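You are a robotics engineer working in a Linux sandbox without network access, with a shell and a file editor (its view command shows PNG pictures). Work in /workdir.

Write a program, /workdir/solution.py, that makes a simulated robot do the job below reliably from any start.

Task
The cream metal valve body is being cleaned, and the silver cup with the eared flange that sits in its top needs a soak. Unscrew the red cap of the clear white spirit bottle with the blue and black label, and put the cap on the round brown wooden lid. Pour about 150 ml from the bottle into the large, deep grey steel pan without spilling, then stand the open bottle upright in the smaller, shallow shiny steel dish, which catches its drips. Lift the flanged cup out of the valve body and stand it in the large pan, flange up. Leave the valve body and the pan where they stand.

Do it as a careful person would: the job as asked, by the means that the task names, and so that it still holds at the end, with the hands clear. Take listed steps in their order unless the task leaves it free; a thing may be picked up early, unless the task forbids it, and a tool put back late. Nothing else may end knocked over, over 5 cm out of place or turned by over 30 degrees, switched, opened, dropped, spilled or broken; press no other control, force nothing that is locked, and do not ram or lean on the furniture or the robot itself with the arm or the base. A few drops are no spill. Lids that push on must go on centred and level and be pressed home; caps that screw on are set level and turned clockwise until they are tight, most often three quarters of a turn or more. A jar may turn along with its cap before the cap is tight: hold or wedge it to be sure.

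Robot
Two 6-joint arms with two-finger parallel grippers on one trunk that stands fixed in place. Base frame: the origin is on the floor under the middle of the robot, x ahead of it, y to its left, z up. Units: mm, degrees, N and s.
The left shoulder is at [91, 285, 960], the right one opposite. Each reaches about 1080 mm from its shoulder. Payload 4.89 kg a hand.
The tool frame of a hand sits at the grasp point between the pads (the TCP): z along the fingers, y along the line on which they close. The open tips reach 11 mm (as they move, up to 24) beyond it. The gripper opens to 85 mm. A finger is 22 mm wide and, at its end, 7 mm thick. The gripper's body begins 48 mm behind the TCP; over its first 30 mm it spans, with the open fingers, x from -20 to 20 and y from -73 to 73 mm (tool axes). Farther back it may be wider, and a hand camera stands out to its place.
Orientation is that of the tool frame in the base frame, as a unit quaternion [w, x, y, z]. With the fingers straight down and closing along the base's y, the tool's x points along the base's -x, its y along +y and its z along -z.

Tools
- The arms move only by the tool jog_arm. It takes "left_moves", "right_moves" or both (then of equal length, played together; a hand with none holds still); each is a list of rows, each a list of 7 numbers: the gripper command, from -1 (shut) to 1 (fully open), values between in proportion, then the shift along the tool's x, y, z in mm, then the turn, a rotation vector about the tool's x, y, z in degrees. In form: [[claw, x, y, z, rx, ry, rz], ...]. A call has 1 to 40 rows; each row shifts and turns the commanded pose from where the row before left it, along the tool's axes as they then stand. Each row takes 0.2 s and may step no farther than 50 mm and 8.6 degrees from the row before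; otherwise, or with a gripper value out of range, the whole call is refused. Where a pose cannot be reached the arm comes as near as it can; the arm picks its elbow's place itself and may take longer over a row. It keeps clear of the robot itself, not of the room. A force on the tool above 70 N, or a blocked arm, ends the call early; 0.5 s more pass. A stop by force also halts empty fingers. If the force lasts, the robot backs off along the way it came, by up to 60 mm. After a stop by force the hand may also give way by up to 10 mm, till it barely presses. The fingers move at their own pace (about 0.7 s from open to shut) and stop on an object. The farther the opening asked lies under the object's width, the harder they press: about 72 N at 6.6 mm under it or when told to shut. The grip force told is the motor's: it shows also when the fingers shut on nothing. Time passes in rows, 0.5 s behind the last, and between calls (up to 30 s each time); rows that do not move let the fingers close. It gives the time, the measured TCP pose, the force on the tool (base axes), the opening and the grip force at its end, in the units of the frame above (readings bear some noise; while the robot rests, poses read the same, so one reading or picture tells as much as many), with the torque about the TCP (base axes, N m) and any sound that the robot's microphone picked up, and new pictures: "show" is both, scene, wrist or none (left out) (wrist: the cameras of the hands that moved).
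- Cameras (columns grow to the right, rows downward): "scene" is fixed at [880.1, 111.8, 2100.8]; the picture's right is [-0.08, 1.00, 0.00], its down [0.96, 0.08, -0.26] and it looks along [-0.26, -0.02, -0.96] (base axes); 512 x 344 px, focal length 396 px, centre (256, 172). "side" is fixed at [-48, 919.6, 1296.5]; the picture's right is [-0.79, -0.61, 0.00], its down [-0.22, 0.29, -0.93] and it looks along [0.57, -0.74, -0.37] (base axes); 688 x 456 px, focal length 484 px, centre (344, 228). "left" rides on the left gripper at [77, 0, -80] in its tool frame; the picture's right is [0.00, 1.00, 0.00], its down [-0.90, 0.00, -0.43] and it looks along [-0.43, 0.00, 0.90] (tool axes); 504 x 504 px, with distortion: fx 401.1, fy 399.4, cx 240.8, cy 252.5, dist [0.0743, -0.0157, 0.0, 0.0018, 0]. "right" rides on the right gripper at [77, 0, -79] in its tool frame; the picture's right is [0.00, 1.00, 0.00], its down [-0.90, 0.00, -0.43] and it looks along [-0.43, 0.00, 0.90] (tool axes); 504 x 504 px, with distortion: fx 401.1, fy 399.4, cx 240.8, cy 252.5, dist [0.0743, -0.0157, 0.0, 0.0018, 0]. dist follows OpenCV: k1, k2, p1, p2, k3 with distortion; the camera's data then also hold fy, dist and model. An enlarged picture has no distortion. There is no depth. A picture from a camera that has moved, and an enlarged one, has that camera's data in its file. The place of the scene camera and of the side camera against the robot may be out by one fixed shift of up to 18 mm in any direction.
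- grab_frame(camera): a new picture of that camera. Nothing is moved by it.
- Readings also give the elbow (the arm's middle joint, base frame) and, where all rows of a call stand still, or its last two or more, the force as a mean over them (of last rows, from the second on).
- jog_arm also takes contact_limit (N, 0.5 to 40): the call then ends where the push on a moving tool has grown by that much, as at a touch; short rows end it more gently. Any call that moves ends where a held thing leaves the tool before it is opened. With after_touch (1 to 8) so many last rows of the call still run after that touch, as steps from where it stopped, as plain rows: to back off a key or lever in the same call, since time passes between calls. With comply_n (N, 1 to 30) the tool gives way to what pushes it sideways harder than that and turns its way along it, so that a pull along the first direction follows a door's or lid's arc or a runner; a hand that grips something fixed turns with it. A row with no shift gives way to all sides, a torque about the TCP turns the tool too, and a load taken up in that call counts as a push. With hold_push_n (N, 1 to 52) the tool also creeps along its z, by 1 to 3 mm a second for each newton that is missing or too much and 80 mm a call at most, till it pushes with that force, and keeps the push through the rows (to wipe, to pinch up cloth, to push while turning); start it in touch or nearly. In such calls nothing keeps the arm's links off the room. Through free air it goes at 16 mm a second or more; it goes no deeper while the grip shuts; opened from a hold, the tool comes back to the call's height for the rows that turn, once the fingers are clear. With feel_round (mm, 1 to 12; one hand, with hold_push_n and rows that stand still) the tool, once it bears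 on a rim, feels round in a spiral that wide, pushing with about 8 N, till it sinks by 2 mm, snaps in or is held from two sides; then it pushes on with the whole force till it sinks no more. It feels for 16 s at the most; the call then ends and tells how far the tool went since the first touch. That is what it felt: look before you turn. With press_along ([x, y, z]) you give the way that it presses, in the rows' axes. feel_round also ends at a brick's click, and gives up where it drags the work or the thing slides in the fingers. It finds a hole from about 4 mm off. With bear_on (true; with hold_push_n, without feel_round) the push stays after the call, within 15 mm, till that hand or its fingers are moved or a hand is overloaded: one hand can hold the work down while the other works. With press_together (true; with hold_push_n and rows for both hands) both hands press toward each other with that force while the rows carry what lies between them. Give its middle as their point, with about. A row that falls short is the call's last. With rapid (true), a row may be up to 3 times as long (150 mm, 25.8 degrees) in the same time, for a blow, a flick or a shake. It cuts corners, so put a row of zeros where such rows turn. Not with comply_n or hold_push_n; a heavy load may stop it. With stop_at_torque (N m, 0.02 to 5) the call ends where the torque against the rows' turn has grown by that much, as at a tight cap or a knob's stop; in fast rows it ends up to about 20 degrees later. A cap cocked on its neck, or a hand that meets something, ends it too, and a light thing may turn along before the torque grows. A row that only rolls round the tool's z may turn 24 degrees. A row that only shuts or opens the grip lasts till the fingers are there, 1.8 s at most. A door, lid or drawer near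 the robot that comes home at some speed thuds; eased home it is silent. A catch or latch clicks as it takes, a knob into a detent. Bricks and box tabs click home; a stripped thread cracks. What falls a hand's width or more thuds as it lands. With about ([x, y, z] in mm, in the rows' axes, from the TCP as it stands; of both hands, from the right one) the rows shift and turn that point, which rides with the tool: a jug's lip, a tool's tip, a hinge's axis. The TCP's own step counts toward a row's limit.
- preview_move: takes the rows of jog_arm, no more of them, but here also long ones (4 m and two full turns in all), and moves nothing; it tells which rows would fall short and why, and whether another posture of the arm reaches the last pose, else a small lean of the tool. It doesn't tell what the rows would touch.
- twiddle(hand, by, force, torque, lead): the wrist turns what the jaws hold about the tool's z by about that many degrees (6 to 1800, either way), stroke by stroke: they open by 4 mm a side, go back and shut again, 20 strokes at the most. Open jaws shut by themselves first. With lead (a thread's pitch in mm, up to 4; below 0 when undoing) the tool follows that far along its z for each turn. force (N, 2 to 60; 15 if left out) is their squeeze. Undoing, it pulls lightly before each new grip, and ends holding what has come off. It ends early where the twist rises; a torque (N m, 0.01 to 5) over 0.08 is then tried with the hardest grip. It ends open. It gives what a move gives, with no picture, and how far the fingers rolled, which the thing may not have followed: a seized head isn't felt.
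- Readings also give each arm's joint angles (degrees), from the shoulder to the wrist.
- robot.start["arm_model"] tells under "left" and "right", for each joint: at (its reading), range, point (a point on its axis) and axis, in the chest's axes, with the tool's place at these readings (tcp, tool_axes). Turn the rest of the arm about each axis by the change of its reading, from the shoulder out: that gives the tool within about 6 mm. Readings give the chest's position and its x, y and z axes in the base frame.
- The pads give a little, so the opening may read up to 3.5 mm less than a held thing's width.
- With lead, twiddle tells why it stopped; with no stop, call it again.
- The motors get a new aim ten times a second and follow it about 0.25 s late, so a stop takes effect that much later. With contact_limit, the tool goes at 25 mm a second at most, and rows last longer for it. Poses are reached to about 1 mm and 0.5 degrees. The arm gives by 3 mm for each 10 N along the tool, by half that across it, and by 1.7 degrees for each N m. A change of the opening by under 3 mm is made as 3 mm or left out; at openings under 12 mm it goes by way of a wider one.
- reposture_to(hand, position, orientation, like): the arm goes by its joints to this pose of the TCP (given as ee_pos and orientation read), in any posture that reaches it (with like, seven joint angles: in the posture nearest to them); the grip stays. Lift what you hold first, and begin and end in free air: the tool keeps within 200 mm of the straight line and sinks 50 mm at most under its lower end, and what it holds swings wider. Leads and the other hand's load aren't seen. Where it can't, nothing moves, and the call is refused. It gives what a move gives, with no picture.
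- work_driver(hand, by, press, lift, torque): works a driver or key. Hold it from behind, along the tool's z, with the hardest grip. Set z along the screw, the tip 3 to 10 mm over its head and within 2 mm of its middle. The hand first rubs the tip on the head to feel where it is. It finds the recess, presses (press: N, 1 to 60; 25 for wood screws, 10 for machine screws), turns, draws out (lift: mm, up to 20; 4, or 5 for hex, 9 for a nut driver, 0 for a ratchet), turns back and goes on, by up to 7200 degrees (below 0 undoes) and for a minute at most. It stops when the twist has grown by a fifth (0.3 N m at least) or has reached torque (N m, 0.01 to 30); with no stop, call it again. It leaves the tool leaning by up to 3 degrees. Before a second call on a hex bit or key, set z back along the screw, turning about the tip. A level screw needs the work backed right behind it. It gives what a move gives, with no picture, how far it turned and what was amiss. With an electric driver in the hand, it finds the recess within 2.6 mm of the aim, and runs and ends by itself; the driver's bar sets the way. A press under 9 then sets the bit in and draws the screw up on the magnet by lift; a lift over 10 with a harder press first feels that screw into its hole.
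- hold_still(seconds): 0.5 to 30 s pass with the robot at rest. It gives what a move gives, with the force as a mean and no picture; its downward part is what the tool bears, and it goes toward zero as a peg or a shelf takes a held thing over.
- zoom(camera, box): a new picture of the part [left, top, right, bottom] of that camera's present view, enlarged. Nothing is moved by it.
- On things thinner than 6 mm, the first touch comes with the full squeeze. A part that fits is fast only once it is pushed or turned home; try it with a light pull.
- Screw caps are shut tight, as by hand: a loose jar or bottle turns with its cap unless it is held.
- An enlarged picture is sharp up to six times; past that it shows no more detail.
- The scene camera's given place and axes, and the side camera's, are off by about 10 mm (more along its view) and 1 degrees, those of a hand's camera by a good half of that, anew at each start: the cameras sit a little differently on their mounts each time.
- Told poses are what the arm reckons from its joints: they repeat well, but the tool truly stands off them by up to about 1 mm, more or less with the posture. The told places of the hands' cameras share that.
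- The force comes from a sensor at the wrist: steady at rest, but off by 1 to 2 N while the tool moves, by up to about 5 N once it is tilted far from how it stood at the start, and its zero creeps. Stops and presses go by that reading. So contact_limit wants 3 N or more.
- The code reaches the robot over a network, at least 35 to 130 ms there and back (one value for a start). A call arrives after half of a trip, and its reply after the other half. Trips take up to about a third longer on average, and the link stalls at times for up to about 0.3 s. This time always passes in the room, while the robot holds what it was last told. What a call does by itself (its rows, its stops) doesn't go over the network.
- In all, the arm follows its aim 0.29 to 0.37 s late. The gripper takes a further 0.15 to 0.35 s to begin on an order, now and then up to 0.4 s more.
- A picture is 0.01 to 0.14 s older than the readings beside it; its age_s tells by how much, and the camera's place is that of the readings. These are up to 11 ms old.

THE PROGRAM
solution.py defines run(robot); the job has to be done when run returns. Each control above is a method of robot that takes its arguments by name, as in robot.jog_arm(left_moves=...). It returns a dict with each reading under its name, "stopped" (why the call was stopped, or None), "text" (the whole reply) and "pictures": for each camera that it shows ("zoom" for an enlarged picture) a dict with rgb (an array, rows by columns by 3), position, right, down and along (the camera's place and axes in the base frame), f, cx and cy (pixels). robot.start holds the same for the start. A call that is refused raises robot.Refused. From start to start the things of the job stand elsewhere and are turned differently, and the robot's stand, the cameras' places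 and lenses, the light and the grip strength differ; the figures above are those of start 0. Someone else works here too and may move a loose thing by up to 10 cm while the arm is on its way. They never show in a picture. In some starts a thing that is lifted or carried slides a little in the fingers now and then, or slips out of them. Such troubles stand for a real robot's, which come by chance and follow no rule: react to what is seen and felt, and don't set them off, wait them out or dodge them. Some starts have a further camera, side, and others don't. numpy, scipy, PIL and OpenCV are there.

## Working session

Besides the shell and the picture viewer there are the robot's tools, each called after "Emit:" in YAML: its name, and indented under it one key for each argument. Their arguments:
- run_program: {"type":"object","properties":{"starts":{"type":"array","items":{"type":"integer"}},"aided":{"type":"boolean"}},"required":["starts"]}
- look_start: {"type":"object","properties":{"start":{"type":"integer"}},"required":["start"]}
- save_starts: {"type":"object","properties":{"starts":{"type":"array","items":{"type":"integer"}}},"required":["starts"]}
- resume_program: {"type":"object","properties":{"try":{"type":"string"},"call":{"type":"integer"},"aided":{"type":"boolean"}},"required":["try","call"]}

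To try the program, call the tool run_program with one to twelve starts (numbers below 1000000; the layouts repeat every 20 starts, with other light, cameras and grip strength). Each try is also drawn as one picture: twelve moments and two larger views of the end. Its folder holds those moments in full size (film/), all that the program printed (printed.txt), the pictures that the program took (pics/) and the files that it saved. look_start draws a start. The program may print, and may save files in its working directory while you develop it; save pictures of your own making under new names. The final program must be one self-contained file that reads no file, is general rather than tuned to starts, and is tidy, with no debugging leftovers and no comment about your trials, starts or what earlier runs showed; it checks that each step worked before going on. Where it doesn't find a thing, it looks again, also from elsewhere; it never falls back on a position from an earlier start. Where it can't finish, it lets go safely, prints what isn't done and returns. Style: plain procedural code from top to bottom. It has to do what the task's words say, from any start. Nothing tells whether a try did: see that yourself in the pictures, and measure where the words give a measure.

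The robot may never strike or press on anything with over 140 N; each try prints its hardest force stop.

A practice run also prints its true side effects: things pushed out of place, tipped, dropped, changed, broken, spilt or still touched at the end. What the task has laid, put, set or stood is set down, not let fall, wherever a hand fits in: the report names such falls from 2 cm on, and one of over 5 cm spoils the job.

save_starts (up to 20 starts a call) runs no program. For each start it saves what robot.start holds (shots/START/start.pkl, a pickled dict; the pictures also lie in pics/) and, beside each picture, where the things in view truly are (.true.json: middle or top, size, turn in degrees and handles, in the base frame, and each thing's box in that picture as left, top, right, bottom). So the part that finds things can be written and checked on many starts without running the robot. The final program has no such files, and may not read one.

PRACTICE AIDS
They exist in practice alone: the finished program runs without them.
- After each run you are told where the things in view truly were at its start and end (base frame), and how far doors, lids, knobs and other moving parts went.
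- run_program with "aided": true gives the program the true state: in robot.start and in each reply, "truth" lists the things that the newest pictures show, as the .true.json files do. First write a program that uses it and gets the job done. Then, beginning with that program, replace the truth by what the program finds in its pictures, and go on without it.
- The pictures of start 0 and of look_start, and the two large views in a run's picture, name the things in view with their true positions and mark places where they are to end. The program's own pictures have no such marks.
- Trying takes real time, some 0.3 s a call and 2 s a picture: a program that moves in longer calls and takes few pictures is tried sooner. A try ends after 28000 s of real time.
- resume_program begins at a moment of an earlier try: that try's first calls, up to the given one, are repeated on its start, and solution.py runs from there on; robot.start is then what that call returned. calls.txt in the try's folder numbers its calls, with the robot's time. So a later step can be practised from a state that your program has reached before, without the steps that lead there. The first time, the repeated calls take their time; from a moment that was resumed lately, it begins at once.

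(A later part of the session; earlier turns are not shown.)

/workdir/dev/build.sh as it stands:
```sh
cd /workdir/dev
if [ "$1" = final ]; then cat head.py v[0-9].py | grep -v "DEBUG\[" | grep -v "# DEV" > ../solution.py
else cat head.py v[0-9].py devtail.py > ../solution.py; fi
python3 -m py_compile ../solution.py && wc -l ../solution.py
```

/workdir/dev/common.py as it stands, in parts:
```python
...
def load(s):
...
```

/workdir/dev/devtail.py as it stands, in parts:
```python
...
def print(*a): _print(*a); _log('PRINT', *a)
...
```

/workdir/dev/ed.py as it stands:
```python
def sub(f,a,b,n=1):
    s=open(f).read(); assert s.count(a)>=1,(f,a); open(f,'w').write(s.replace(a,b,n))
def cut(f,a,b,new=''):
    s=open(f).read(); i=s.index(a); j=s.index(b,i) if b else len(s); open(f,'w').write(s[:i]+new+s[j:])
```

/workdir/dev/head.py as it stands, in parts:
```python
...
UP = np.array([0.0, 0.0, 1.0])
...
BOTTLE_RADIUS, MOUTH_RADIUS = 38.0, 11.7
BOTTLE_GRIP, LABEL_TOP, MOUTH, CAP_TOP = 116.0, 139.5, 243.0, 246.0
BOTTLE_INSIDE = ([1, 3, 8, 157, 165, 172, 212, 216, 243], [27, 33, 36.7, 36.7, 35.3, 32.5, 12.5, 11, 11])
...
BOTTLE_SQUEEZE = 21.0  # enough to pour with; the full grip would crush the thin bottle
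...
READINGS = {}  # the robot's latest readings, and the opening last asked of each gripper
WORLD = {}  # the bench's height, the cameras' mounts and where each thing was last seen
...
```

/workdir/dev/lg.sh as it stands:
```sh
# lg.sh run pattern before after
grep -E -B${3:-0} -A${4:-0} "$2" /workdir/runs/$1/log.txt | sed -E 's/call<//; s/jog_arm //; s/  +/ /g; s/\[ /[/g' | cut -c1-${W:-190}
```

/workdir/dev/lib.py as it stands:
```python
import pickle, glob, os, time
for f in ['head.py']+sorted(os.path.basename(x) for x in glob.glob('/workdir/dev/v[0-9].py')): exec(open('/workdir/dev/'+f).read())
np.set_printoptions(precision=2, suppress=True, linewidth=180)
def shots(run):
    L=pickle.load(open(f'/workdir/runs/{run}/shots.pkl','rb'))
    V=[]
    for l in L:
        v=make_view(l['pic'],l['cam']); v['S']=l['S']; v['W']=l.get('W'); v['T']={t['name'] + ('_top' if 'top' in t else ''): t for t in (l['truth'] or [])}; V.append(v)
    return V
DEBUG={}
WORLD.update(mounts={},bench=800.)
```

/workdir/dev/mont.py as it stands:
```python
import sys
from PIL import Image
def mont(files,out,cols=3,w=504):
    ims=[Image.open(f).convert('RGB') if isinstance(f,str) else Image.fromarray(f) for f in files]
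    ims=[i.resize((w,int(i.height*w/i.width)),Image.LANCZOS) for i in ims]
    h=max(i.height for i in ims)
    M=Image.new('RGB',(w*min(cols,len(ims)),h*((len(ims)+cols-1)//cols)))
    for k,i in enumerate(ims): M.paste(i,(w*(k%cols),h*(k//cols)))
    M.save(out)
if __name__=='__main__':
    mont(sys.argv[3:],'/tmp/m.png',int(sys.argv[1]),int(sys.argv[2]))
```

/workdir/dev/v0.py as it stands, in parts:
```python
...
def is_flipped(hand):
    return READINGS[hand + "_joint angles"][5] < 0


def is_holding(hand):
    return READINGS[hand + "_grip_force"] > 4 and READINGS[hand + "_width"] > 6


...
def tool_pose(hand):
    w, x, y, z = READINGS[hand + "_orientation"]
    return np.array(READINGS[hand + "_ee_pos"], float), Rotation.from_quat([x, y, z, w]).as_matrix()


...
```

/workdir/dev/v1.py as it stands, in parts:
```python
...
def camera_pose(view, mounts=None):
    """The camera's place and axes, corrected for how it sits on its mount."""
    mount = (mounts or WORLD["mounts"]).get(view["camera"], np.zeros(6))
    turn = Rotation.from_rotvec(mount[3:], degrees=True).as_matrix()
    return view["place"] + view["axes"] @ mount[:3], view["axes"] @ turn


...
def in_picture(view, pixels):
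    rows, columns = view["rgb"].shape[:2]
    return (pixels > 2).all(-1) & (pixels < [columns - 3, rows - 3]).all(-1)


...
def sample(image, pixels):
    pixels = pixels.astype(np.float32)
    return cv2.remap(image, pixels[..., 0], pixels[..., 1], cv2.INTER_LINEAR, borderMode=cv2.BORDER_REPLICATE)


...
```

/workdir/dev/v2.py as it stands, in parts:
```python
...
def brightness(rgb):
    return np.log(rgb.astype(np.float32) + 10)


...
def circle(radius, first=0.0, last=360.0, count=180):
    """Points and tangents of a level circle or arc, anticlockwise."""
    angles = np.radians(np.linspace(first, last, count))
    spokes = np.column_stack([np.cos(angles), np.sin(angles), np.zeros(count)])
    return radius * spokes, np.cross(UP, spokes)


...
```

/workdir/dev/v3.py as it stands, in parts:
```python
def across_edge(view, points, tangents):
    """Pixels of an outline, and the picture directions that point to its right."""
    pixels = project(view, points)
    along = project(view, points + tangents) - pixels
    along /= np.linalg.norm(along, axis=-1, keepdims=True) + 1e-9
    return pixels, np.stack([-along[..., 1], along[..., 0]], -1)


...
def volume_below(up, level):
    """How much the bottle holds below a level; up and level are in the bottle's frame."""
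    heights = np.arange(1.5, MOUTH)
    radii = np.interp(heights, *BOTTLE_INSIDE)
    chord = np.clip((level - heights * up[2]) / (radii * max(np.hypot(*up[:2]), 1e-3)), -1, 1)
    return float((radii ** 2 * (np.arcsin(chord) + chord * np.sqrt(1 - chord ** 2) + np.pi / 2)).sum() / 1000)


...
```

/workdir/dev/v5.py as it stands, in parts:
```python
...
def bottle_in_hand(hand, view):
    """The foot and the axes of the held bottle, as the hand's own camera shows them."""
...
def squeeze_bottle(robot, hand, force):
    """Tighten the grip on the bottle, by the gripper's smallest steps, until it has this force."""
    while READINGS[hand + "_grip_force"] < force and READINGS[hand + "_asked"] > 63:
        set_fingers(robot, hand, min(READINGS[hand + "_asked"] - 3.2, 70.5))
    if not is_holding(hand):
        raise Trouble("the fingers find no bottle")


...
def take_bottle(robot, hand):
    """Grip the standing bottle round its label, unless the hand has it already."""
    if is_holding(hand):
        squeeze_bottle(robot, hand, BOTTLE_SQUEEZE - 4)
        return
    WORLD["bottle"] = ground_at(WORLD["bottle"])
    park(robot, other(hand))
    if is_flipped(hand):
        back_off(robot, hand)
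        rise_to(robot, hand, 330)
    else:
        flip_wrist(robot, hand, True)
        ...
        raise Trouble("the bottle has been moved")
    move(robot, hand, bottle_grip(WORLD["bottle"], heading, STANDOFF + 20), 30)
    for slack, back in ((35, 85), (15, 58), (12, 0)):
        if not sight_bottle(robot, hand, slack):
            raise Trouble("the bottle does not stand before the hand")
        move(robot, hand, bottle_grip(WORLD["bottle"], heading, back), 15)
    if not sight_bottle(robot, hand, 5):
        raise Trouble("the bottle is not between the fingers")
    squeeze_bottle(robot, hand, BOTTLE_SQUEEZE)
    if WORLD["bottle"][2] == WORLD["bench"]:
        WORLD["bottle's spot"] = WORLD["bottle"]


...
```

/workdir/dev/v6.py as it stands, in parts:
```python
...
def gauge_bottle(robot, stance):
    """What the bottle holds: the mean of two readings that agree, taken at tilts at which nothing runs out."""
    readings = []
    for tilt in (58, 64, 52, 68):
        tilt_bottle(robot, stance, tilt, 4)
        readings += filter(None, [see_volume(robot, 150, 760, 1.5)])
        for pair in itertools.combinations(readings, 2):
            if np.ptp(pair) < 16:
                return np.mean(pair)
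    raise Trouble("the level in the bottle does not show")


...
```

Emit:
run_program:
  starts: [14,111,107,112,119,100]
  aided: true

```text
start 14: the program ran to its end; ended at 344 s after 197 calls; force stops 0; side effects: none; picture: runs/015_start14/film.png
truly, at the start (base frame, mm): white spirit bottle middle [589.0, 6.0, 921.0], turned 120.0 degrees; wooden lid middle [541.0, -362.0, 819.0], turned -144.0 degrees; wash pan middle [509.0, 364.0, 838.0], turned -153.0 degrees; parts dish top [543.0, -550.0, 814.0], turned 83.0 degrees; flanged cup middle [911.0, 35.0, 905.0], turned -82.0 degrees; wash pan top [509.0, 364.0, 804.0], turned -153.0 degrees; lid middle [589.0, 6.0, 1035.0], turned 120.0 degrees
truly, at the end (base frame, mm): white spirit bottle middle [540.0, -546.0, 935.0], turned 60.0 degrees; wooden lid middle [541.0, -362.0, 819.0], turned -144.0 degrees; wash pan middle [509.0, 364.0, 838.0], turned -153.0 degrees; parts dish top [543.0, -550.0, 814.0], turned 83.0 degrees; flanged cup middle [510.0, 355.0, 832.0], turned -73.0 degrees; wash pan top [509.0, 364.0, 804.0], turned -153.0 degrees
truly, parts that move: degreaser spray trigger turns from 0 (shut) to 20 (open) degrees: -0 at the start, -0 to -0 on the way, -0 at the end
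Poured about 148 ml.
The job is done.

start 111: the program ran to its end; ended at 341 s after 194 calls; force stops 0; side effects: none; picture: runs/015_start111/film.png
truly, at the start (base frame, mm): white spirit bottle middle [554.0, 92.0, 921.0], turned -165.0 degrees; wooden lid middle [481.0, -191.0, 819.0], turned 90.0 degrees; wash pan middle [506.0, 387.0, 838.0], turned -101.0 degrees; parts dish top [439.0, -555.0, 814.0], turned 178.0 degrees; flanged cup middle [861.0, 35.0, 905.0], turned -82.0 degrees; wash pan top [506.0, 387.0, 804.0], turned -101.0 degrees; lid middle [554.0, 92.0, 1035.0], turned -165.0 degrees
truly, at the end (base frame, mm): white spirit bottle middle [442.0, -562.0, 935.0], turned 125.0 degrees; wooden lid middle [481.0, -191.0, 819.0], turned 90.0 degrees; wash pan middle [506.0, 387.0, 838.0], turned -101.0 degrees; parts dish top [439.0, -555.0, 814.0], turned 178.0 degrees; flanged cup middle [511.0, 378.0, 832.0], turned -71.0 degrees; wash pan top [506.0, 387.0, 804.0], turned -101.0 degrees
truly, parts that move: degreaser spray trigger turns from 0 (shut) to 20 (open) degrees: -0 at the start, -0 to -0 on the way, -0 at the end
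Poured about 149 ml.
The job is done.

start 107: the program ran to its end; ended at 294 s after 164 calls; force stops 0; side effects: none; picture: runs/015_start107/film.png
truly, at the start (base frame, mm): white spirit bottle middle [455.0, 117.0, 921.0], turned 79.0 degrees; wooden lid middle [460.0, -130.0, 819.0], turned 166.0 degrees; wash pan middle [535.0, 369.0, 838.0], turned -13.0 degrees; parts dish top [434.0, -350.0, 814.0], turned -71.0 degrees; flanged cup middle [861.0, 85.0, 905.0], turned -82.0 degrees; wash pan top [535.0, 369.0, 804.0], turned -13.0 degrees; lid middle [455.0, 117.0, 1035.0], turned 79.0 degrees
truly, at the end (base frame, mm): white spirit bottle middle [437.0, -352.0, 935.0], turned 36.0 degrees; wooden lid middle [460.0, -130.0, 819.0], turned 166.0 degrees; wash pan middle [535.0, 369.0, 838.0], turned -13.0 degrees; parts dish top [434.0, -350.0, 814.0], turned -71.0 degrees; flanged cup middle [535.0, 361.0, 832.0], turned -73.0 degrees; wash pan top [535.0, 369.0, 804.0], turned -13.0 degrees; degreaser spray trigger middle [677.0, -566.0, 1025.0], turned to -0.0 degrees (shut 0.0, open 20.0)
truly, parts that move: degreaser spray trigger turns from 0 (shut) to 20 (open) degrees: -0 at the start, -0 to -0 on the way, -0 at the end
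Poured about 149 ml.
The job is done.

start 112: the program ran to its end; ended at 284 s after 162 calls; force stops 0; side effects: none; picture: runs/015_start112/film.png
truly, at the start (base frame, mm): white spirit bottle middle [447.0, 48.0, 921.0], turned 76.0 degrees; wooden lid middle [419.0, -140.0, 819.0], turned 17.0 degrees; wash pan middle [466.0, 272.0, 838.0], turned -56.0 degrees; parts dish top [530.0, -320.0, 814.0], turned -179.0 degrees; flanged cup middle [861.0, 135.0, 905.0], turned -82.0 degrees; wash pan top [466.0, 272.0, 804.0], turned -56.0 degrees; lid middle [447.0, 48.0, 1035.0], turned 76.0 degrees; steel parts dish middle [530.0, -320.0, 821.0], turned -179.0 degrees
truly, at the end (base frame, mm): white spirit bottle middle [537.0, -320.0, 935.0], turned 66.0 degrees; wooden lid middle [419.0, -140.0, 819.0], turned 17.0 degrees; wash pan middle [466.0, 272.0, 838.0], turned -56.0 degrees; parts dish top [530.0, -320.0, 814.0], turned -179.0 degrees; flanged cup middle [469.0, 266.0, 832.0], turned -71.0 degrees; wash pan top [466.0, 272.0, 804.0], turned -56.0 degrees; degreaser spray trigger middle [677.0, -516.0, 1025.0], turned to -0.0 degrees (shut 0.0, open 20.0)
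truly, parts that move: degreaser spray trigger turns from 0 (shut) to 20 (open) degrees: -0 at the start, -0 to -0 on the way, -0 at the end
Poured about 148 ml.
The job is done.

start 119: the program ran to its end; ended at 298 s after 164 calls; force stops 0; side effects: none; picture: runs/015_start119/film.png
truly, at the start (base frame, mm): white spirit bottle middle [562.0, -11.0, 921.0], turned 74.0 degrees; wooden lid middle [558.0, -150.0, 819.0], turned -87.0 degrees; wash pan middle [593.0, 347.0, 838.0], turned -110.0 degrees; parts dish top [633.0, -413.0, 814.0], turned -176.0 degrees; flanged cup middle [961.0, 85.0, 905.0], turned -82.0 degrees; wash pan top [593.0, 347.0, 804.0], turned -110.0 degrees; lid middle [562.0, -11.0, 1035.0], turned 74.0 degrees
truly, at the end (base frame, mm): white spirit bottle middle [633.0, -417.0, 935.0], turned 64.0 degrees; wooden lid middle [558.0, -150.0, 819.0], turned -87.0 degrees; wash pan middle [593.0, 347.0, 838.0], turned -110.0 degrees; parts dish top [633.0, -413.0, 814.0], turned -176.0 degrees; flanged cup middle [595.0, 337.0, 832.0], turned -73.0 degrees; wash pan top [593.0, 347.0, 804.0], turned -110.0 degrees
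truly, parts that move: degreaser spray trigger turns from 0 (shut) to 20 (open) degrees: -0 at the start, -0 to -0 on the way, -0 at the end
Poured about 150 ml.
The job is done.

start 100: the program ran to its end; ended at 297 s after 165 calls; force stops 0; side effects: none; picture: runs/015_start100/film.png
truly, at the start (base frame, mm): white spirit bottle middle [517.0, 187.0, 921.0], turned -17.0 degrees; wooden lid middle [500.0, -120.0, 819.0], turned -90.0 degrees; wash pan middle [548.0, 577.0, 838.0], turned 79.0 degrees; parts dish top [571.0, -406.0, 814.0], turned 163.0 degrees; flanged cup middle [911.0, 135.0, 905.0], turned -82.0 degrees; wash pan top [548.0, 577.0, 804.0], turned 79.0 degrees; lid middle [517.0, 187.0, 1035.0], turned -17.0 degrees
truly, at the end (base frame, mm): white spirit bottle middle [574.0, -410.0, 935.0], turned -45.0 degrees; wooden lid middle [500.0, -120.0, 819.0], turned -90.0 degrees; wash pan middle [548.0, 577.0, 838.0], turned 79.0 degrees; parts dish top [571.0, -406.0, 814.0], turned 163.0 degrees; flanged cup middle [548.0, 566.0, 832.0], turned -73.0 degrees; wash pan top [548.0, 577.0, 804.0], turned 79.0 degrees; degreaser spray trigger middle [727.0, -516.0, 1025.0], turned to -0.0 degrees (shut 0.0, open 20.0)
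truly, parts that move: degreaser spray trigger turns from 0 (shut) to 20 (open) degrees: -0 at the start, -0 to -0 on the way, -0 at the end
Poured about 151 ml.
The job is done.
```

```bash
cd /workdir/dev; cat > t_up.py <<'EOF'
from lib import *
from mont import mont
import sys
def upright_votes(view, foot, axes, hs):
    eye=(camera_pose(view)[0]-foot)@axes; up=axes[2]
    image = cv2.GaussianBlur(brightness(view["rgb"]), None, 1.0); out=[]; P=[]
    for h in hs:
        line,tan=circle(np.interp(h,*BOTTLE_INSIDE),count=400)
        line[:,2]=h-line[:,:2]@up[:2]/up[2]
        pixels,normals=across_edge(view,foot+line@axes.T,tan@axes.T)
        over_label = eye + (line - eye) * np.minimum((eye[2] - LABEL_TOP) / np.maximum(eye[2] - line[:, 2:], 1), 1)
        shown = (np.hypot(*over_label[:, :2].T) < BOTTLE_RADIUS - 1) & in_picture(view, pixels)
        tangents = normals[:, ::-1] * [1, -1]
        a, b, c, d = sample(image, pixels + 1.5 * np.array([normals, -normals, tangents, -tangents]))
        across, along = ((a - b) ** 2).sum(1), ((c - d) ** 2).sum(1)
        lengths = np.linalg.norm(np.gradient(pixels, axis=0), axis=1)
        out.append(((across - 2 * along) / (across + 2 * along + 0.1 ** 2) * lengths * shown).sum()); P.append(pixels[shown])
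    return np.array(out),P
ims=[]
runs=[os.path.basename(p) for a in sys.argv[1:] for p in sorted(glob.glob(f'/workdir/runs/{a}*'))]
for run in runs:
    L=pickle.load(open(f'/workdir/runs/{run}/shots.pkl','rb')); V=shots(run); res={False:[],True:[]}; last={}
    for i,(l,v) in enumerate(zip(L,V)):
        WORLD.update(v['W']); READINGS.update(v['S']); h=v['camera']
        if h!='scene' and is_flipped(h) and is_holding(h) and tool_pose(h)[1][2,0]>0.98:
            foot,axes=bottle_in_hand(h,v); after='fill' in v['W'] and v['W']['fill']-v['W']['in bottle']>20
            if len(res[after])>=3: continue
            hs=np.arange(60,175,0.25); vo,P=upright_votes(v,foot,axes,hs); vo[abs(hs-LABEL_TOP)<2.6]=0; vo[(hs>130)&after]=0; k=vo.argmax()
            res[after].append('%.0f(%.0f/%.0f)'%(volume_below(UP,hs[k]),vo[k],vo[abs(hs-hs[k])>3].max()))
            im=v['rgb'].copy()
            for q in P[k][::6]: cv2.circle(im,tuple(q.round().astype(int).tolist()),1,(255,0,0),-1)
            last[after]=im[100:]
    ims+=list(last.values())
    g=[x.split('surface_votes')[1].split() for x in open(f'/workdir/runs/{run}/log.txt') if 'surface_votes' in x]
    print(run,'before',*res[False],'after',*res[True],'| gauge',[(x[1],x[3],x[4]) for x in g if float(x[1])<69][:4],'check',g and g[-1][3],'est %.0f'%V[-1]['W'].get('in bottle',0))
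mont(ims[-12:],'/tmp/m.png',4,400)
EOF
python3 t_up.py 015; cat inhand.py | head -30; python3 inhand.py 015_start14 015_start111 015_start107 015_start112 015_start119 015_start100 | cut -c1-420
```

```text
015_start100 before 537(248/153) 539(216/201) after 393(263/139) 393(252/133) | gauge [('57.8', '548', '327/221'), ('63.9', '552', '388/172')] check 405 est 399
015_start107 before 518(150/62) 520(188/185) after 376(180/76) 380(211/63) | gauge [('58.0', '526', '327/161'), ('64.2', '532', '395/161')] check 384 est 380
015_start111 before 554(243/62) 541(203/107) 528(240/129) after 412(210/113) 408(211/114) | gauge [('58.1', '554', '327/153'), ('63.9', '558', '382/157')] check 413 est 407
015_start112 before 609(479/90) 613(491/136) after 467(251/76) 469(285/80) | gauge [('57.9', '612', '410/188'), ('63.7', '614', '487/224')] check 465 est 465
015_start119 before 473(340/84) 475(245/79) after 334(291/102) 334(292/130) | gauge [('57.8', '478', '385/178'), ('64.1', '488', '475/245')] check 331 est 333
015_start14 before 547(158/90) 545(148/100) after 393(162/122) 393(170/102) 401(172/98) | gauge [('58.1', '548', '420/168'), ('63.9', '552', '453/225')] check 394 est 402
import sys,re
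for run in sys.argv[1:]:
    print('==',run); last={}
    for l in open(f'/workdir/runs/{run}/log.txt'):
        for m in re.finditer(r'(bottle|cap|cup) \[([^\]]*)\] tilt (\d+) yaw (\S+) in (\w) \[([^\]]*)\]',l):
            v=[float(x) for x in m[6].split()]; k=m[1]
            if k not in last or max(abs(a-b) for a,b in zip(v,last[k]))>1.6:
                last[k]=v; w=re.search(r' w (\S+ \S+)',l)
                print(' '.join(l.split()[:5]).replace('call<','')[:60],w[1] if w else '','|',k,m[2].split()[-1],'tilt',m[3],m[5],v)
== 015_start14
82.0 #45 jog_arm l set_fingers<squeeze_bottle<take_bottle 72.5 12.7 | bottle 922. tilt 0 l [4.2, 0.1, 3.0]
88.0 #48 jog_arm r cap_on_bottle 85.2 0.1 | cap 1036. tilt 0 r [-4.9, -0.5, 69.4]
118.2 #54 twiddle r [ 34.1 68.1 | cap 1043. tilt 0 r [0.3, -0.1, 17.2]
162.6 #80 jog_arm l tilt_bottle<gauge_bottle 70.3 20.6 | bottle 989. tilt 58 l [2.0, -0.2, 2.9]
243.7 #137 jog_arm r set_fingers<squeeze_bottle<take_bottle 71.5 6.6 | bottle 922. tilt 0 r [4.3, 0.5, 2.3]
256.0 #143 jog_arm r carry_bottle 68.9 30.2 | bottle 1017. tilt 3 r [-5.0, -0.6, 1.3]
270.3 #153 jog_arm r set_fingers<back_off<stand_bottle 85.2 0.2 | bottle 935. tilt 0 r [-6.8, -0.5, -2.8]
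303.8 #173 jog_arm l set_fingers<take_cup<put_cup_in_pan 34.8 68.2 | cup 905. tilt 6 l [6.2, -46.5, 32.3]
== 015_start111
87.3 #45 jog_arm l set_fingers<squeeze_bottle<take_bottle 72.0 11.6 | bottle 922. tilt 0 l [4.9, 0.8, 0.5]
93.6 #49 shot 14 left  | cap 1036. tilt 0 r [-0.2, 0.7, 69.8]
125.0 #54 twiddle r [ 34.6 76.3 | cap 1044. tilt 0 r [0.3, -0.4, 18.3]
162.3 #75 jog_arm l carry_bottle 69.8 17.5 | bottle 993. tilt 0 l [-28.1, 0.1, 2.6]
199.5 #104 jog_arm l set_fingers<squeeze_bottle<take_bottle 71.6 5.6 | bottle 922. tilt 0 l [5.1, 0.6, 0.6]
234.0 #133 jog_arm l tilt_bottle<pour 68.0 31.7 | bottle 965. tilt 78 l [3.3, 0.8, 1.0]
241.7 #136 jog_arm l tilt_bottle<pour 68.0 31.3 | bottle 1026. tilt 0 l [5.2, -0.2, 1.4]
257.1 #147 jog_arm l carry_bottle 68.0 30.9 | bottle 979. tilt 1 l [0.1, -0.4, 0.5]
262.8 #148 jog_arm l stand_bottle 68.0 31.0 | bottle 936. tilt 2 l [-2.7, -0.4, -0.7]
264.4 #149 jog_arm l set_fingers<back_off<stand_bottle 85.3 0.0 | bottle 935. tilt 0 l [-3.7, 0.1, 3.4]
301.6 #170 jog_arm l set_fingers<take_cup<put_cup_in_pan 34.9 75.8 | cup 905. tilt 6 l [6.0, -47.5, 31.7]
311.8 #173 jog_arm l put_cup_in_pan 34.6 75.9 | cup 967. tilt 4 l [5.8, -45.0, 34.7]
== 015_start107
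86.7 #45 jog_arm l set_fingers<squeeze_bottle<take_bottle 72.5 13.7 | bottle 922. tilt 0 l [6.6, 0.2, 3.4]
124.4 #54 twiddle r [ 34.5 72.3 | cap 1044. tilt 0 r [0.3, 1.2, 16.6]
141.5 #64 hold_still r look<put_cap_on_lid<run 34.0 17.5 | cap 908. tilt 1 r [0.8, -0.5, 16.0]
204.4 #109 jog_arm l carry_bottle 69.5 18.3 | bottle 1025. tilt 1 l [4.9, -0.4, 1.6]
218.9 #119 jog_arm l set_fingers<back_off<stand_bottle 85.2 0.1 | bottle 935. tilt 0 l [3.6, -0.3, 3.4]
254.9 #140 jog_arm l set_fingers<take_cup<put_cup_in_pan 34.8 75.5 | cup 905. tilt 6 l [6.4, -47.0, 32.4]
== 015_start112
85.2 #45 jog_arm l set_fingers<squeeze_bottle<take_bottle 72.5 15.8 | bottle 922. tilt 0 l [6.4, -1.0, 2.9]
121.9 #54 twiddle r [ 34.3 81.3 | cap 1044. tilt 1 r [-0.1, -0.5, 17.5]
246.2 #138 jog_arm l set_fingers<take_cup<put_cup_in_pan 34.8 81.6 | cup 905. tilt 6 l [6.7, -47.0, 34.0]
== 015_start119
86.5 #45 jog_arm l set_fingers<squeeze_bottle<take_bottle 72.4 10.9 | bottle 922. tilt 0 l [3.8, 0.4, 3.5]
124.0 #54 twiddle r [ 33.8 62.8 | cap 1044. tilt 0 r [0.3, 0.2, 17.7]
179.8 #88 jog_arm l tilt_bottle<let_run 69.8 18.5 | bottle 953. tilt 87 l [3.2, -0.1, 1.8]
257.8 #140 jog_arm l set_fingers<take_cup<put_cup_in_pan 34.9 62.3 | cup 905. tilt 7 l [7.5, -46.9, 31.8]
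== 015_start100
84.2 #45 jog_arm l set_fingers<squeeze_bottle<take_bottle 72.6 12.2 | bottle 922. tilt 0 l [4.0, -0.4, 2.3]
90.7 #48 jog_arm r cap_on_bottle 85.1 0.0 | cap 1036. tilt 0 r [-2.3, 1.5, 71.8]
121.7 #54 twiddle r [ 34.6 67.4 | cap 1044. tilt 0 r [1.5, -0.5, 17.5]
135.7 #61 jog_arm r put_cap_on_lid 34.6 11.1 | cap 1088. tilt 1 r [-0.2, -0.4, 17.1]
221.0 #120 jog_arm l set_fingers<back_off<stand_bottle 84.7 0.1 | bottle 935. tilt 0 l [3.1, 0.2, 4.4]
256.8 #141 jog_arm l set_fingers<take_cup<put_cup_in_pan 35.0 65.6 | cup 905. tilt 6 l [6.1, -46.5, 31.6]
```

```bash
cd /workdir/dev; W=170 sh lg.sh 015_start111 "#75 " 3 48 | grep -v -E "search|hold_still|red_patch" | cut -c1-170
```

```text
 156.3 #73 r rise_to [479.2 -192.4 1130.4] w 85.3 0.1 F [-0.1, 0.1, -0.4] 
 158.9 #74 r park [429.6 -399.8 1337.8] w 85.3 0.0 F [-0.6, 0.4, 0.0] 
 162.3 #75 l carry_bottle [553.4 92.3 1021.1] w 69.8 17.5 F [0.8, -1.2, -6.8] || bottle [556. 92. 993.] tilt 0 yaw -171.0 in l [-28.1 0.1 2.6]
 163.4 #77 shot 21 left look<lift_bottle<bring_to_pan
 163.4 fit_label [10.7 -1.6 -5.2] lean 2.1 0.31
 163.4 fit_label [12. -1.7 -5.8] lean 10.8 0.27
 163.4 fit_label [13.3 -1.8 -6.3] lean -4.0 0.32
 163.4 fit_label [-9.1 -0.3 3.3] lean 1.5 0.16
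 163.4 fit_label [12.9 -1.8 -6.2] lean -12.4 0.32
 164.8 #78 l carry_bottle [553.2 92.4 1051. ] w 69.8 17.5 F [0.6, -0.2, -6.5] || bottle [556. 92. 1023.] tilt 0 yaw -171.0 in l [-28. 0.2 2.8]
 166.0 #79 l carry_bottle [554. 91.4 1051.9] w 69.8 17.7 F [0.4, -0.8, -6.5] || bottle [557. 91. 1024.] tilt 1 yaw -170.0 in l [-27.9 -0.1 3.1]
 167.1 #81 shot 22 left look<stand_bottle<put_bottle_back
 167.1 fit_label [9.1 -1.4 -4.5] lean 0.6 0.28
 167.1 fit_label [5.1 -1.2 -2.7] lean 5.9 0.25
 167.1 fit_label [14.9 -1.7 -7.1] lean -3.8 0.29
 167.1 fit_label [-9. -0.3 3.5] lean 1.0 0.14
 167.1 fit_label [10.4 -1.6 -5.1] lean -14.4 0.29
 169.7 #82 l carry_bottle [554.5 92.1 986.4] w 69.8 18.0 F [0.7, -0.9, -6.3] || bottle [557. 91. 958.] tilt 1 yaw -171.0 in l [-28.4 0.7 2.6]
 175.2 #83 l stand_bottle [554. 91.5 949.7] w 69.8 17.4 F [1.1, -1.0, -5.4] stopped in row 24 (left hand): the force on the tool changed by as much as was asked; the || b
 176.8 #84 l set_fingers<back_off<stand_bottle [554. 91.5 949.7] w 85.0 0.1 F [0.9, -1.3, -1.8] || bottle [557. 90. 921.] tilt 0 yaw -170.0 in l [-28.7 1.1 3.2]
 179.3 #85 l back_off [459.5 100.5 950.1] w 85.0 0.0 F [0.9, -1.0, -2.4] 
 180.4 #87 shot 23 left look<sight_bottle<stand_bottle
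 180.4 fit_label [-0.3 -0.5 1. ] lean 0.0 0.88
 182.8 #88 l rise_to [459.4 100. 1130.5] w 85.0 0.0 F [0.9, -1.0, -1.8] 
 184.5 #89 l take_bottle [442.2 99.2 1131.4] w 85.0 0.1 F [0.7, -1.4, -1.5] 
 185.6 #91 shot 24 left look<sight_bottle<take_bottle
 185.6 fit_label [2.3 -0.8 -4.1] lean -0.0 0.66
 189.0 #92 l take_bottle [443.8 99. 917.1] w 85.0 0.0 F [0.8, -0.5, -2.5] 
 190.1 #94 shot 25 left look<sight_bottle<take_bottle
 190.1 fit_label [0.6 -0.7 0.7] lean -0.0 0.93
 191.4 #95 l take_bottle [472.4 96.7 916.4] w 85.0 0.0 F [0.5, -1.2, -1.5] 
 192.5 #97 shot 26 left look<sight_bottle<take_bottle
 192.5 fit_label [0.2 -0.5 1.1] lean 0.0 0.92
 193.8 #98 l take_bottle [499.7 94.4 916.8] w 85.0 0.1 F [0.4, -1.2, -2.3] 
 194.8 #100 shot 27 left look<sight_bottle<take_bottle
 194.8 fit_label [-0.2 -0.6 1.4] lean 0.0 0.93
 196.9 #101 l take_bottle [556.5 89.3 916.7] w 85.0 0.0 F [0.5, -1.0, -2.5] 
 198.0 #103 shot 28 left look<sight_bottle<take_bottle
 198.0 fit_label [-0.2 -0.6 2.3] lean -0.0 0.95
 199.5 #104 l set_fingers<squeeze_bottle<take_bottle [556.5 89.6 916.9] w 71.6 5.6 F [0.6, 0.4, -1.8] || bottle [557. 89. 922.] tilt 0 yaw -171.0 in l [5.1 0.6 0.6]
 201.0 #105 l set_fingers<squeeze_bottle<take_bottle [556.4 89.5 916.8] w 69.5 20.5 F [-0.4, -0.2, 0.1] || bottle [557. 89. 921.] tilt 0 yaw -171.0 in l [4.2 0.5 0.7]
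 202.4 #106 l set_fingers<squeeze_bottle<take_bottle [556.4 89.3 917. ] w 68.0 31.4 F [0.9, -1.4, -1.9] || bottle [558. 89. 922.] tilt 0 yaw -171.0 in l [5. 0.2 1.6]
 205.8 #107 l carry_bottle [556.9 88.8 1020.4] w 68.0 31.2 F [1.1, -0.8, -6.7] || bottle [558. 89. 1025.] tilt 0 yaw -171.0 in l [4.6 -0.3 1.1]
 206.8 #109 shot 29 left look<lift_bottle<bring_to_pan
 206.8 fit_label [5.1 -1. -2.1] lean -2.1 0.85
 206.8 #110 shot 30 scene look<bring_to_pan<pour
 210.0 #111 l carry_bottle [507.5 235.9 1021.4] w 68.0 31.3 F [0.3, -0.9, -7.3] || bottle [508. 236. 1026.] tilt 1 yaw -165.0 in l [4.6 -0.1 0.5]
 213.8 #112 l tilt_bottle<gauge_bottle [508. 236. 987.7] w 68.0 32.1 F [0.9, -0.6, -6.9] || bottle [509. 239. 990.] tilt 58 yaw -172.0 in l [3.8 0.3 1. ]
```

View /workdir/runs/015_start111/film.png

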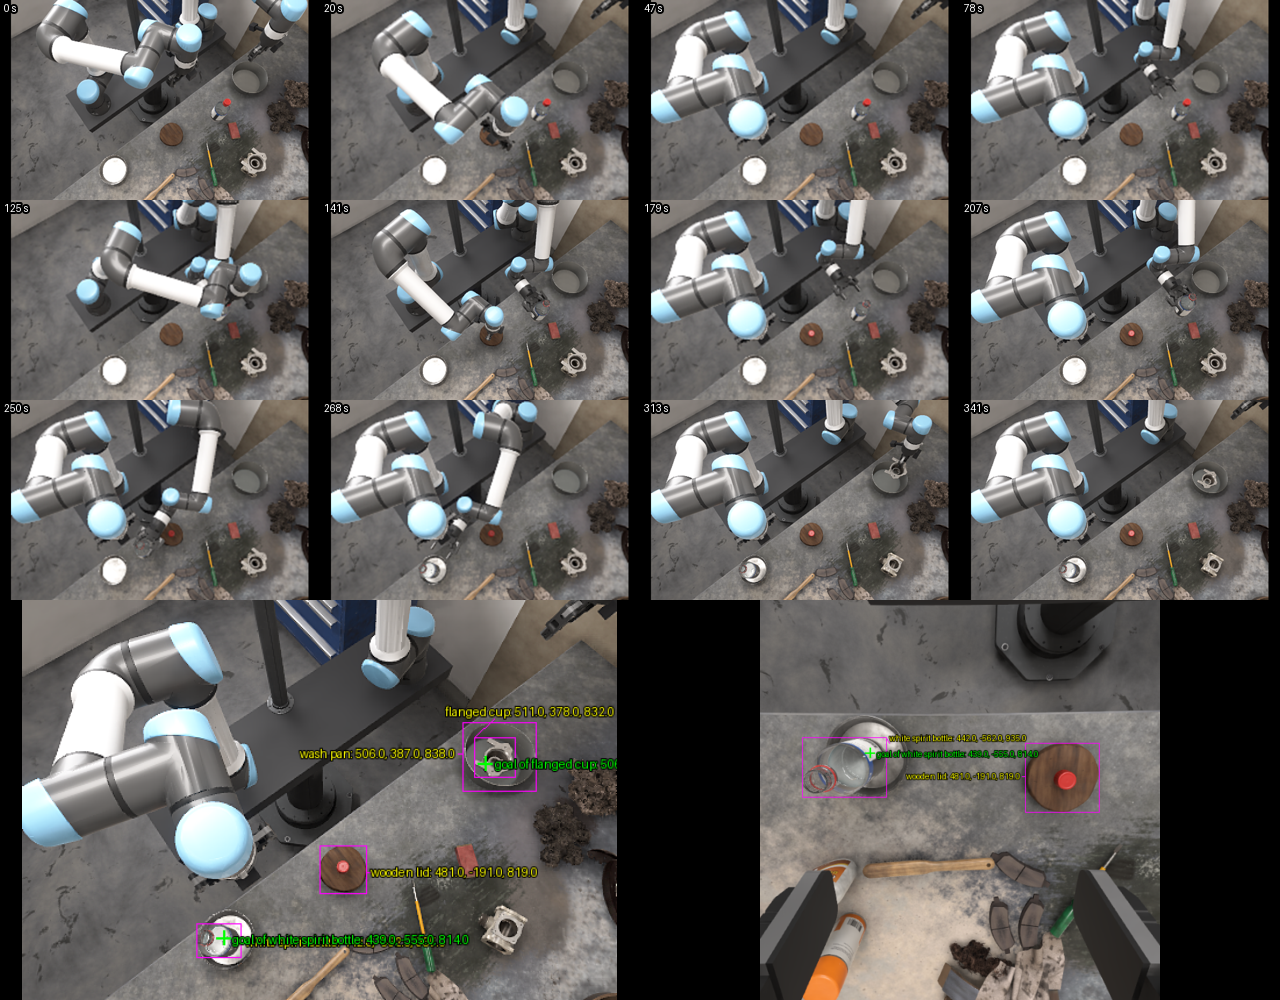

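```bash
cd /workdir/dev; python3 - <<'EOF'
from ed import *
sub('v5.py','squeeze_bottle(robot, hand, BOTTLE_SQUEEZE - 4)','squeeze_bottle(robot, hand, BOTTLE_SQUEEZE)')
sub('v6.py','(58, 64, 52, 68)','(54, 60, 66, 50)')
EOF
sh build.sh
```

```text
1482 ../solution.py
```

Emit:
run_program:
  starts: [102,104,105,106,108,109,110,113,115,116,117,118]
  aided: true

```text
start 102: the program ran to its end; ended at 149 s after 99 calls; force stops 0; side effects: none; picture: runs/016_start102/film.png
truly, at the start (base frame, mm): white spirit bottle middle [497.0, -4.0, 921.0], turned 132.0 degrees; wooden lid middle [500.0, -170.0, 819.0], turned -90.0 degrees; wash pan middle [568.0, 361.0, 838.0], turned -81.0 degrees; parts dish top [561.0, -369.0, 814.0], turned -22.0 degrees; flanged cup middle [911.0, 85.0, 905.0], turned -82.0 degrees; wash pan top [568.0, 361.0, 804.0], turned -81.0 degrees; lid middle [497.0, -4.0, 1035.0], turned 132.0 degrees
truly, at the end (base frame, mm): white spirit bottle middle [497.0, -4.0, 921.0], turned 132.0 degrees; wooden lid middle [500.0, -170.0, 819.0], turned -90.0 degrees; wash pan middle [568.0, 361.0, 838.0], turned -81.0 degrees; parts dish top [561.0, -369.0, 814.0], turned -22.0 degrees; flanged cup middle [911.0, 85.0, 905.0], turned -82.0 degrees; wash pan top [568.0, 361.0, 804.0], turned -81.0 degrees
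truly, parts that move: degreaser spray trigger turns from 0 (shut) to 20 (open) degrees: -0 at the start, -0 to -0 on the way, -0 at the end
Trying to unscrew the cap: the bottle is not between the fingers.
Trying to unscrew the cap: the bottle is not between the fingers.
Trying to unscrew the cap: the bottle is not between the fingers.
Trying to unscrew the cap: the bottle is not between the fingers.
Not done: unscrew the cap; put the cap on the wooden lid; pour 150 ml into the pan; stand the bottle in the dish; stand the cup in the pan.

start 104: the program ran to its end; ended at 313 s after 181 calls; force stops 0; side effects: none; picture: runs/016_start104/film.png
truly, at the start (base frame, mm): white spirit bottle middle [569.0, 100.0, 921.0], turned 49.0 degrees; wooden lid middle [525.0, -53.0, 819.0], turned 81.0 degrees; wash pan middle [490.0, 378.0, 838.0], turned -2.0 degrees; parts dish top [486.0, -310.0, 814.0], turned -8.0 degrees; flanged cup middle [911.0, 85.0, 905.0], turned -82.0 degrees; wash pan top [490.0, 378.0, 804.0], turned -2.0 degrees; lid middle [569.0, 100.0, 1035.0], turned 49.0 degrees
truly, at the end (base frame, mm): white spirit bottle middle [487.0, -312.0, 935.0], turned 24.0 degrees; wooden lid middle [525.0, -53.0, 819.0], turned 81.0 degrees; wash pan middle [490.0, 378.0, 838.0], turned -2.0 degrees; parts dish top [486.0, -310.0, 814.0], turned -8.0 degrees; flanged cup middle [495.0, 369.0, 832.0], turned -71.0 degrees; wash pan top [490.0, 378.0, 804.0], turned -2.0 degrees
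truly, parts that move: degreaser spray trigger turns from 0 (shut) to 20 (open) degrees: -0 at the start, -0 to -0 on the way, -0 at the end
Trying to unscrew the cap: the bottle is not between the fingers.
Poured about 151 ml.
The job is done.

start 105: the program ran to its end; ended at 299 s after 168 calls; force stops 0; side effects: none; picture: runs/016_start105/film.png
truly, at the start (base frame, mm): white spirit bottle middle [581.0, 241.0, 921.0], turned -50.0 degrees; wooden lid middle [521.0, -6.0, 819.0], turned -82.0 degrees; wash pan middle [506.0, 487.0, 838.0], turned 17.0 degrees; parts dish top [489.0, -368.0, 814.0], turned -158.0 degrees; flanged cup middle [911.0, 135.0, 905.0], turned -82.0 degrees; wash pan top [506.0, 487.0, 804.0], turned 17.0 degrees; lid middle [581.0, 241.0, 1035.0], turned -50.0 degrees
truly, at the end (base frame, mm): white spirit bottle middle [493.0, -369.0, 935.0], turned -95.0 degrees; wooden lid middle [521.0, -6.0, 819.0], turned -82.0 degrees; wash pan middle [506.0, 487.0, 838.0], turned 17.0 degrees; parts dish top [489.0, -368.0, 814.0], turned -158.0 degrees; flanged cup middle [506.0, 480.0, 832.0], turned -72.0 degrees; wash pan top [506.0, 487.0, 804.0], turned 17.0 degrees; degreaser spray trigger middle [727.0, -516.0, 1025.0], turned to -0.0 degrees (shut 0.0, open 20.0)
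truly, parts that move: degreaser spray trigger turns from 0 (shut) to 20 (open) degrees: -0 at the start, -0 to -0 on the way, -0 at the end
Poured about 150 ml.
The job is done.

start 106: the program ran to its end; ended at 285 s after 162 calls; force stops 0; side effects: none; picture: runs/016_start106/film.png
truly, at the start (base frame, mm): white spirit bottle middle [529.0, 6.0, 921.0], turned 12.0 degrees; wooden lid middle [450.0, -170.0, 819.0], turned -90.0 degrees; wash pan middle [477.0, 239.0, 838.0], turned 106.0 degrees; parts dish top [457.0, -426.0, 814.0], turned -24.0 degrees; flanged cup middle [861.0, 85.0, 905.0], turned -82.0 degrees; wash pan top [477.0, 239.0, 804.0], turned 106.0 degrees; lid middle [529.0, 6.0, 1035.0], turned 12.0 degrees
truly, at the end (base frame, mm): white spirit bottle middle [462.0, -429.0, 935.0], turned -18.0 degrees; wooden lid middle [450.0, -170.0, 819.0], turned -90.0 degrees; wash pan middle [477.0, 239.0, 838.0], turned 105.0 degrees; parts dish top [457.0, -426.0, 814.0], turned -24.0 degrees; flanged cup middle [481.0, 229.0, 832.0], turned -72.0 degrees; wash pan top [477.0, 239.0, 804.0], turned 105.0 degrees; degreaser spray trigger middle [677.0, -566.0, 1025.0], turned to -0.0 degrees (shut 0.0, open 20.0)
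truly, parts that move: degreaser spray trigger turns from 0 (shut) to 20 (open) degrees: -0 at the start, -0 to -0 on the way, -0 at the end
Poured about 147 ml.
The job is done.

start 108: the program ran to its end; ended at 288 s after 168 calls; force stops 0; side effects: none; picture: runs/016_start108/film.png
truly, at the start (base frame, mm): white spirit bottle middle [496.0, 44.0, 921.0], turned -36.0 degrees; wooden lid middle [550.0, -194.0, 819.0], turned 8.0 degrees; wash pan middle [541.0, 375.0, 838.0], turned -90.0 degrees; parts dish top [485.0, -402.0, 814.0], turned -87.0 degrees; flanged cup middle [911.0, 35.0, 905.0], turned -82.0 degrees; wash pan top [541.0, 375.0, 804.0], turned -90.0 degrees; lid middle [496.0, 44.0, 1035.0], turned -36.0 degrees
truly, at the end (base frame, mm): white spirit bottle middle [484.0, -400.0, 935.0], turned -65.0 degrees; wooden lid middle [550.0, -194.0, 819.0], turned 8.0 degrees; wash pan middle [541.0, 375.0, 838.0], turned -90.0 degrees; parts dish top [485.0, -402.0, 814.0], turned -87.0 degrees; flanged cup middle [546.0, 364.0, 832.0], turned -71.0 degrees; wash pan top [541.0, 375.0, 804.0], turned -90.0 degrees
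truly, parts that move: degreaser spray trigger turns from 0 (shut) to 20 (open) degrees: -0 at the start, -0 to -0 on the way, -0 at the end
Poured about 151 ml.
The job is done.

start 109: the program ran to its end; ended at 310 s after 162 calls; force stops 0; side effects: none; picture: runs/016_start109/film.png
truly, at the start (base frame, mm): white spirit bottle middle [533.0, 27.0, 921.0], turned -47.0 degrees; wooden lid middle [468.0, -190.0, 819.0], turned 83.0 degrees; wash pan middle [540.0, 450.0, 838.0], turned -172.0 degrees; parts dish top [497.0, -414.0, 814.0], turned 48.0 degrees; flanged cup middle [911.0, 35.0, 905.0], turned -82.0 degrees; wash pan top [540.0, 450.0, 804.0], turned -172.0 degrees; lid middle [533.0, 27.0, 1035.0], turned -47.0 degrees
truly, at the end (base frame, mm): white spirit bottle middle [500.0, -414.0, 935.0], turned -73.0 degrees; wooden lid middle [468.0, -190.0, 819.0], turned 83.0 degrees; wash pan middle [540.0, 450.0, 838.0], turned -172.0 degrees; parts dish top [497.0, -414.0, 814.0], turned 48.0 degrees; flanged cup middle [545.0, 439.0, 832.0], turned -72.0 degrees; wash pan top [540.0, 450.0, 804.0], turned -172.0 degrees
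truly, parts that move: degreaser spray trigger turns from 0 (shut) to 20 (open) degrees: -0 at the start, -0 to -0 on the way, -0 at the end
Poured about 149 ml.
The job is done.

start 110: the program ran to its end; ended at 291 s after 164 calls; force stops 0; side effects: none; picture: runs/016_start110/film.png
truly, at the start (base frame, mm): white spirit bottle middle [596.0, 169.0, 921.0], turned -1.0 degrees; wooden lid middle [620.0, -101.0, 819.0], turned -180.0 degrees; wash pan middle [542.0, 442.0, 838.0], turned -88.0 degrees; parts dish top [610.0, -424.0, 814.0], turned 115.0 degrees; flanged cup middle [961.0, 135.0, 905.0], turned -82.0 degrees; wash pan top [542.0, 442.0, 804.0], turned -88.0 degrees; lid middle [596.0, 169.0, 1035.0], turned -1.0 degrees
truly, at the end (base frame, mm): white spirit bottle middle [614.0, -427.0, 935.0], turned -36.0 degrees; wooden lid middle [620.0, -101.0, 819.0], turned -180.0 degrees; wash pan middle [542.0, 442.0, 838.0], turned -88.0 degrees; parts dish top [610.0, -424.0, 814.0], turned 115.0 degrees; flanged cup middle [543.0, 433.0, 832.0], turned -73.0 degrees; wash pan top [542.0, 442.0, 804.0], turned -88.0 degrees
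truly, parts that move: degreaser spray trigger turns from 0 (shut) to 20 (open) degrees: -0 at the start, -0 to -0 on the way, -0 at the end
Poured about 150 ml.
The job is done.

start 113: the program ran to its end; ended at 292 s after 173 calls; force stops 0; side effects: none; picture: runs/016_start113/film.png
truly, at the start (base frame, mm): white spirit bottle middle [581.0, -1.0, 921.0], turned 93.0 degrees; wooden lid middle [549.0, -197.0, 819.0], turned -106.0 degrees; wash pan middle [630.0, 365.0, 838.0], turned 105.0 degrees; parts dish top [524.0, -417.0, 814.0], turned -136.0 degrees; flanged cup middle [911.0, 85.0, 905.0], turned -82.0 degrees; wash pan top [630.0, 365.0, 804.0], turned 105.0 degrees; lid middle [581.0, -1.0, 1035.0], turned 93.0 degrees
truly, at the end (base frame, mm): white spirit bottle middle [519.0, -416.0, 935.0], turned 65.0 degrees; wooden lid middle [549.0, -197.0, 819.0], turned -106.0 degrees; wash pan middle [630.0, 365.0, 838.0], turned 105.0 degrees; parts dish top [524.0, -417.0, 814.0], turned -136.0 degrees; flanged cup middle [631.0, 355.0, 832.0], turned -72.0 degrees; wash pan top [630.0, 365.0, 804.0], turned 105.0 degrees
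truly, parts that move: degreaser spray trigger turns from 0 (shut) to 20 (open) degrees: -0 at the start, -0 to -0 on the way, -0 at the end
Poured about 149 ml.
The job is done.

start 115: the program ran to its end; ended at 284 s after 164 calls; force stops 0; side effects: none; picture: runs/016_start115/film.png
truly, at the start (base frame, mm): white spirit bottle middle [508.0, 155.0, 921.0], turned -54.0 degrees; wooden lid middle [481.0, -156.0, 819.0], turned 146.0 degrees; wash pan middle [562.0, 379.0, 838.0], turned -141.0 degrees; parts dish top [532.0, -432.0, 814.0], turned -170.0 degrees; flanged cup middle [911.0, 35.0, 905.0], turned -82.0 degrees; wash pan top [562.0, 379.0, 804.0], turned -141.0 degrees; lid middle [508.0, 155.0, 1035.0], turned -54.0 degrees
truly, at the end (base frame, mm): white spirit bottle middle [539.0, -437.0, 935.0], turned -85.0 degrees; wooden lid middle [481.0, -156.0, 819.0], turned 146.0 degrees; wash pan middle [562.0, 379.0, 838.0], turned -141.0 degrees; parts dish top [532.0, -432.0, 814.0], turned -170.0 degrees; flanged cup middle [565.0, 376.0, 832.0], turned -69.0 degrees; wash pan top [562.0, 379.0, 804.0], turned -141.0 degrees
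truly, parts that move: degreaser spray trigger turns from 0 (shut) to 20 (open) degrees: -0 at the start, -0 to -0 on the way, -0 at the end
Poured about 150 ml.
The job is done.

start 116: the program ran to its end; ended at 298 s after 166 calls; force stops 0; side effects: none; picture: runs/016_start116/film.png
truly, at the start (base frame, mm): white spirit bottle middle [600.0, -77.0, 921.0], turned 53.0 degrees; wooden lid middle [521.0, 96.0, 819.0], turned 15.0 degrees; wash pan middle [592.0, 494.0, 838.0], turned 77.0 degrees; parts dish top [538.0, -395.0, 814.0], turned -98.0 degrees; flanged cup middle [961.0, 135.0, 905.0], turned -82.0 degrees; wash pan top [592.0, 494.0, 804.0], turned 77.0 degrees; lid middle [600.0, -77.0, 1035.0], turned 53.0 degrees
truly, at the end (base frame, mm): white spirit bottle middle [539.0, -396.0, 935.0], turned 40.0 degrees; wooden lid middle [521.0, 96.0, 819.0], turned 15.0 degrees; wash pan middle [592.0, 494.0, 838.0], turned 77.0 degrees; parts dish top [538.0, -395.0, 814.0], turned -98.0 degrees; flanged cup middle [594.0, 487.0, 832.0], turned -73.0 degrees; wash pan top [592.0, 494.0, 804.0], turned 77.0 degrees
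truly, parts that move: degreaser spray trigger turns from 0 (shut) to 20 (open) degrees: -0 at the start, -0 to -0 on the way, -0 at the end
Poured about 150 ml.
The job is done.

start 117: the program ran to its end; ended at 359 s after 219 calls; force stops 0; side effects: none; picture: runs/016_start117/film.png
truly, at the start (base frame, mm): white spirit bottle middle [489.0, 52.0, 921.0], turned -27.0 degrees; wooden lid middle [468.0, -129.0, 819.0], turned 82.0 degrees; wash pan middle [514.0, 335.0, 838.0], turned 144.0 degrees; parts dish top [478.0, -489.0, 814.0], turned -81.0 degrees; flanged cup middle [911.0, 35.0, 905.0], turned -82.0 degrees; wash pan top [514.0, 335.0, 804.0], turned 144.0 degrees; lid middle [489.0, 52.0, 1035.0], turned -27.0 degrees
truly, at the end (base frame, mm): white spirit bottle middle [480.0, -486.0, 935.0], turned -65.0 degrees; wooden lid middle [468.0, -129.0, 819.0], turned 82.0 degrees; wash pan middle [514.0, 335.0, 838.0], turned 144.0 degrees; flanged cup middle [519.0, 324.0, 832.0], turned -72.0 degrees; wash pan top [514.0, 335.0, 804.0], turned 144.0 degrees
truly, parts that move: degreaser spray trigger turns from 0 (shut) to 20 (open) degrees: -0 at the start, -0 to -0 on the way, -0 at the end
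Trying to pour 150 ml into the pan: stopped in row 11 (left hand): the held thing left the tool; the commanded pose is now the measured one.
Trying to pour 150 ml into the pan: the bottle has been moved.
Poured about 151 ml.
The job is done.

start 118: the program ran to its end; ended at 296 s after 162 calls; force stops 0; side effects: none; picture: runs/016_start118/film.png
truly, at the start (base frame, mm): white spirit bottle middle [548.0, 129.0, 921.0], turned 63.0 degrees; wooden lid middle [619.0, -97.0, 819.0], turned 9.0 degrees; wash pan middle [645.0, 482.0, 838.0], turned 176.0 degrees; parts dish top [597.0, -357.0, 814.0], turned 64.0 degrees; flanged cup middle [961.0, 135.0, 905.0], turned -82.0 degrees; wash pan top [645.0, 482.0, 804.0], turned 176.0 degrees; lid middle [548.0, 129.0, 1035.0], turned 63.0 degrees
truly, at the end (base frame, mm): white spirit bottle middle [601.0, -360.0, 935.0], turned 43.0 degrees; wooden lid middle [619.0, -97.0, 819.0], turned 9.0 degrees; wash pan middle [645.0, 482.0, 838.0], turned 176.0 degrees; parts dish top [597.0, -357.0, 814.0], turned 64.0 degrees; flanged cup middle [647.0, 476.0, 832.0], turned -73.0 degrees; wash pan top [645.0, 482.0, 804.0], turned 176.0 degrees
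truly, parts that move: degreaser spray trigger turns from 0 (shut) to 20 (open) degrees: -0 at the start, -0 to -0 on the way, -0 at the end
Poured about 149 ml.
The job is done.
```

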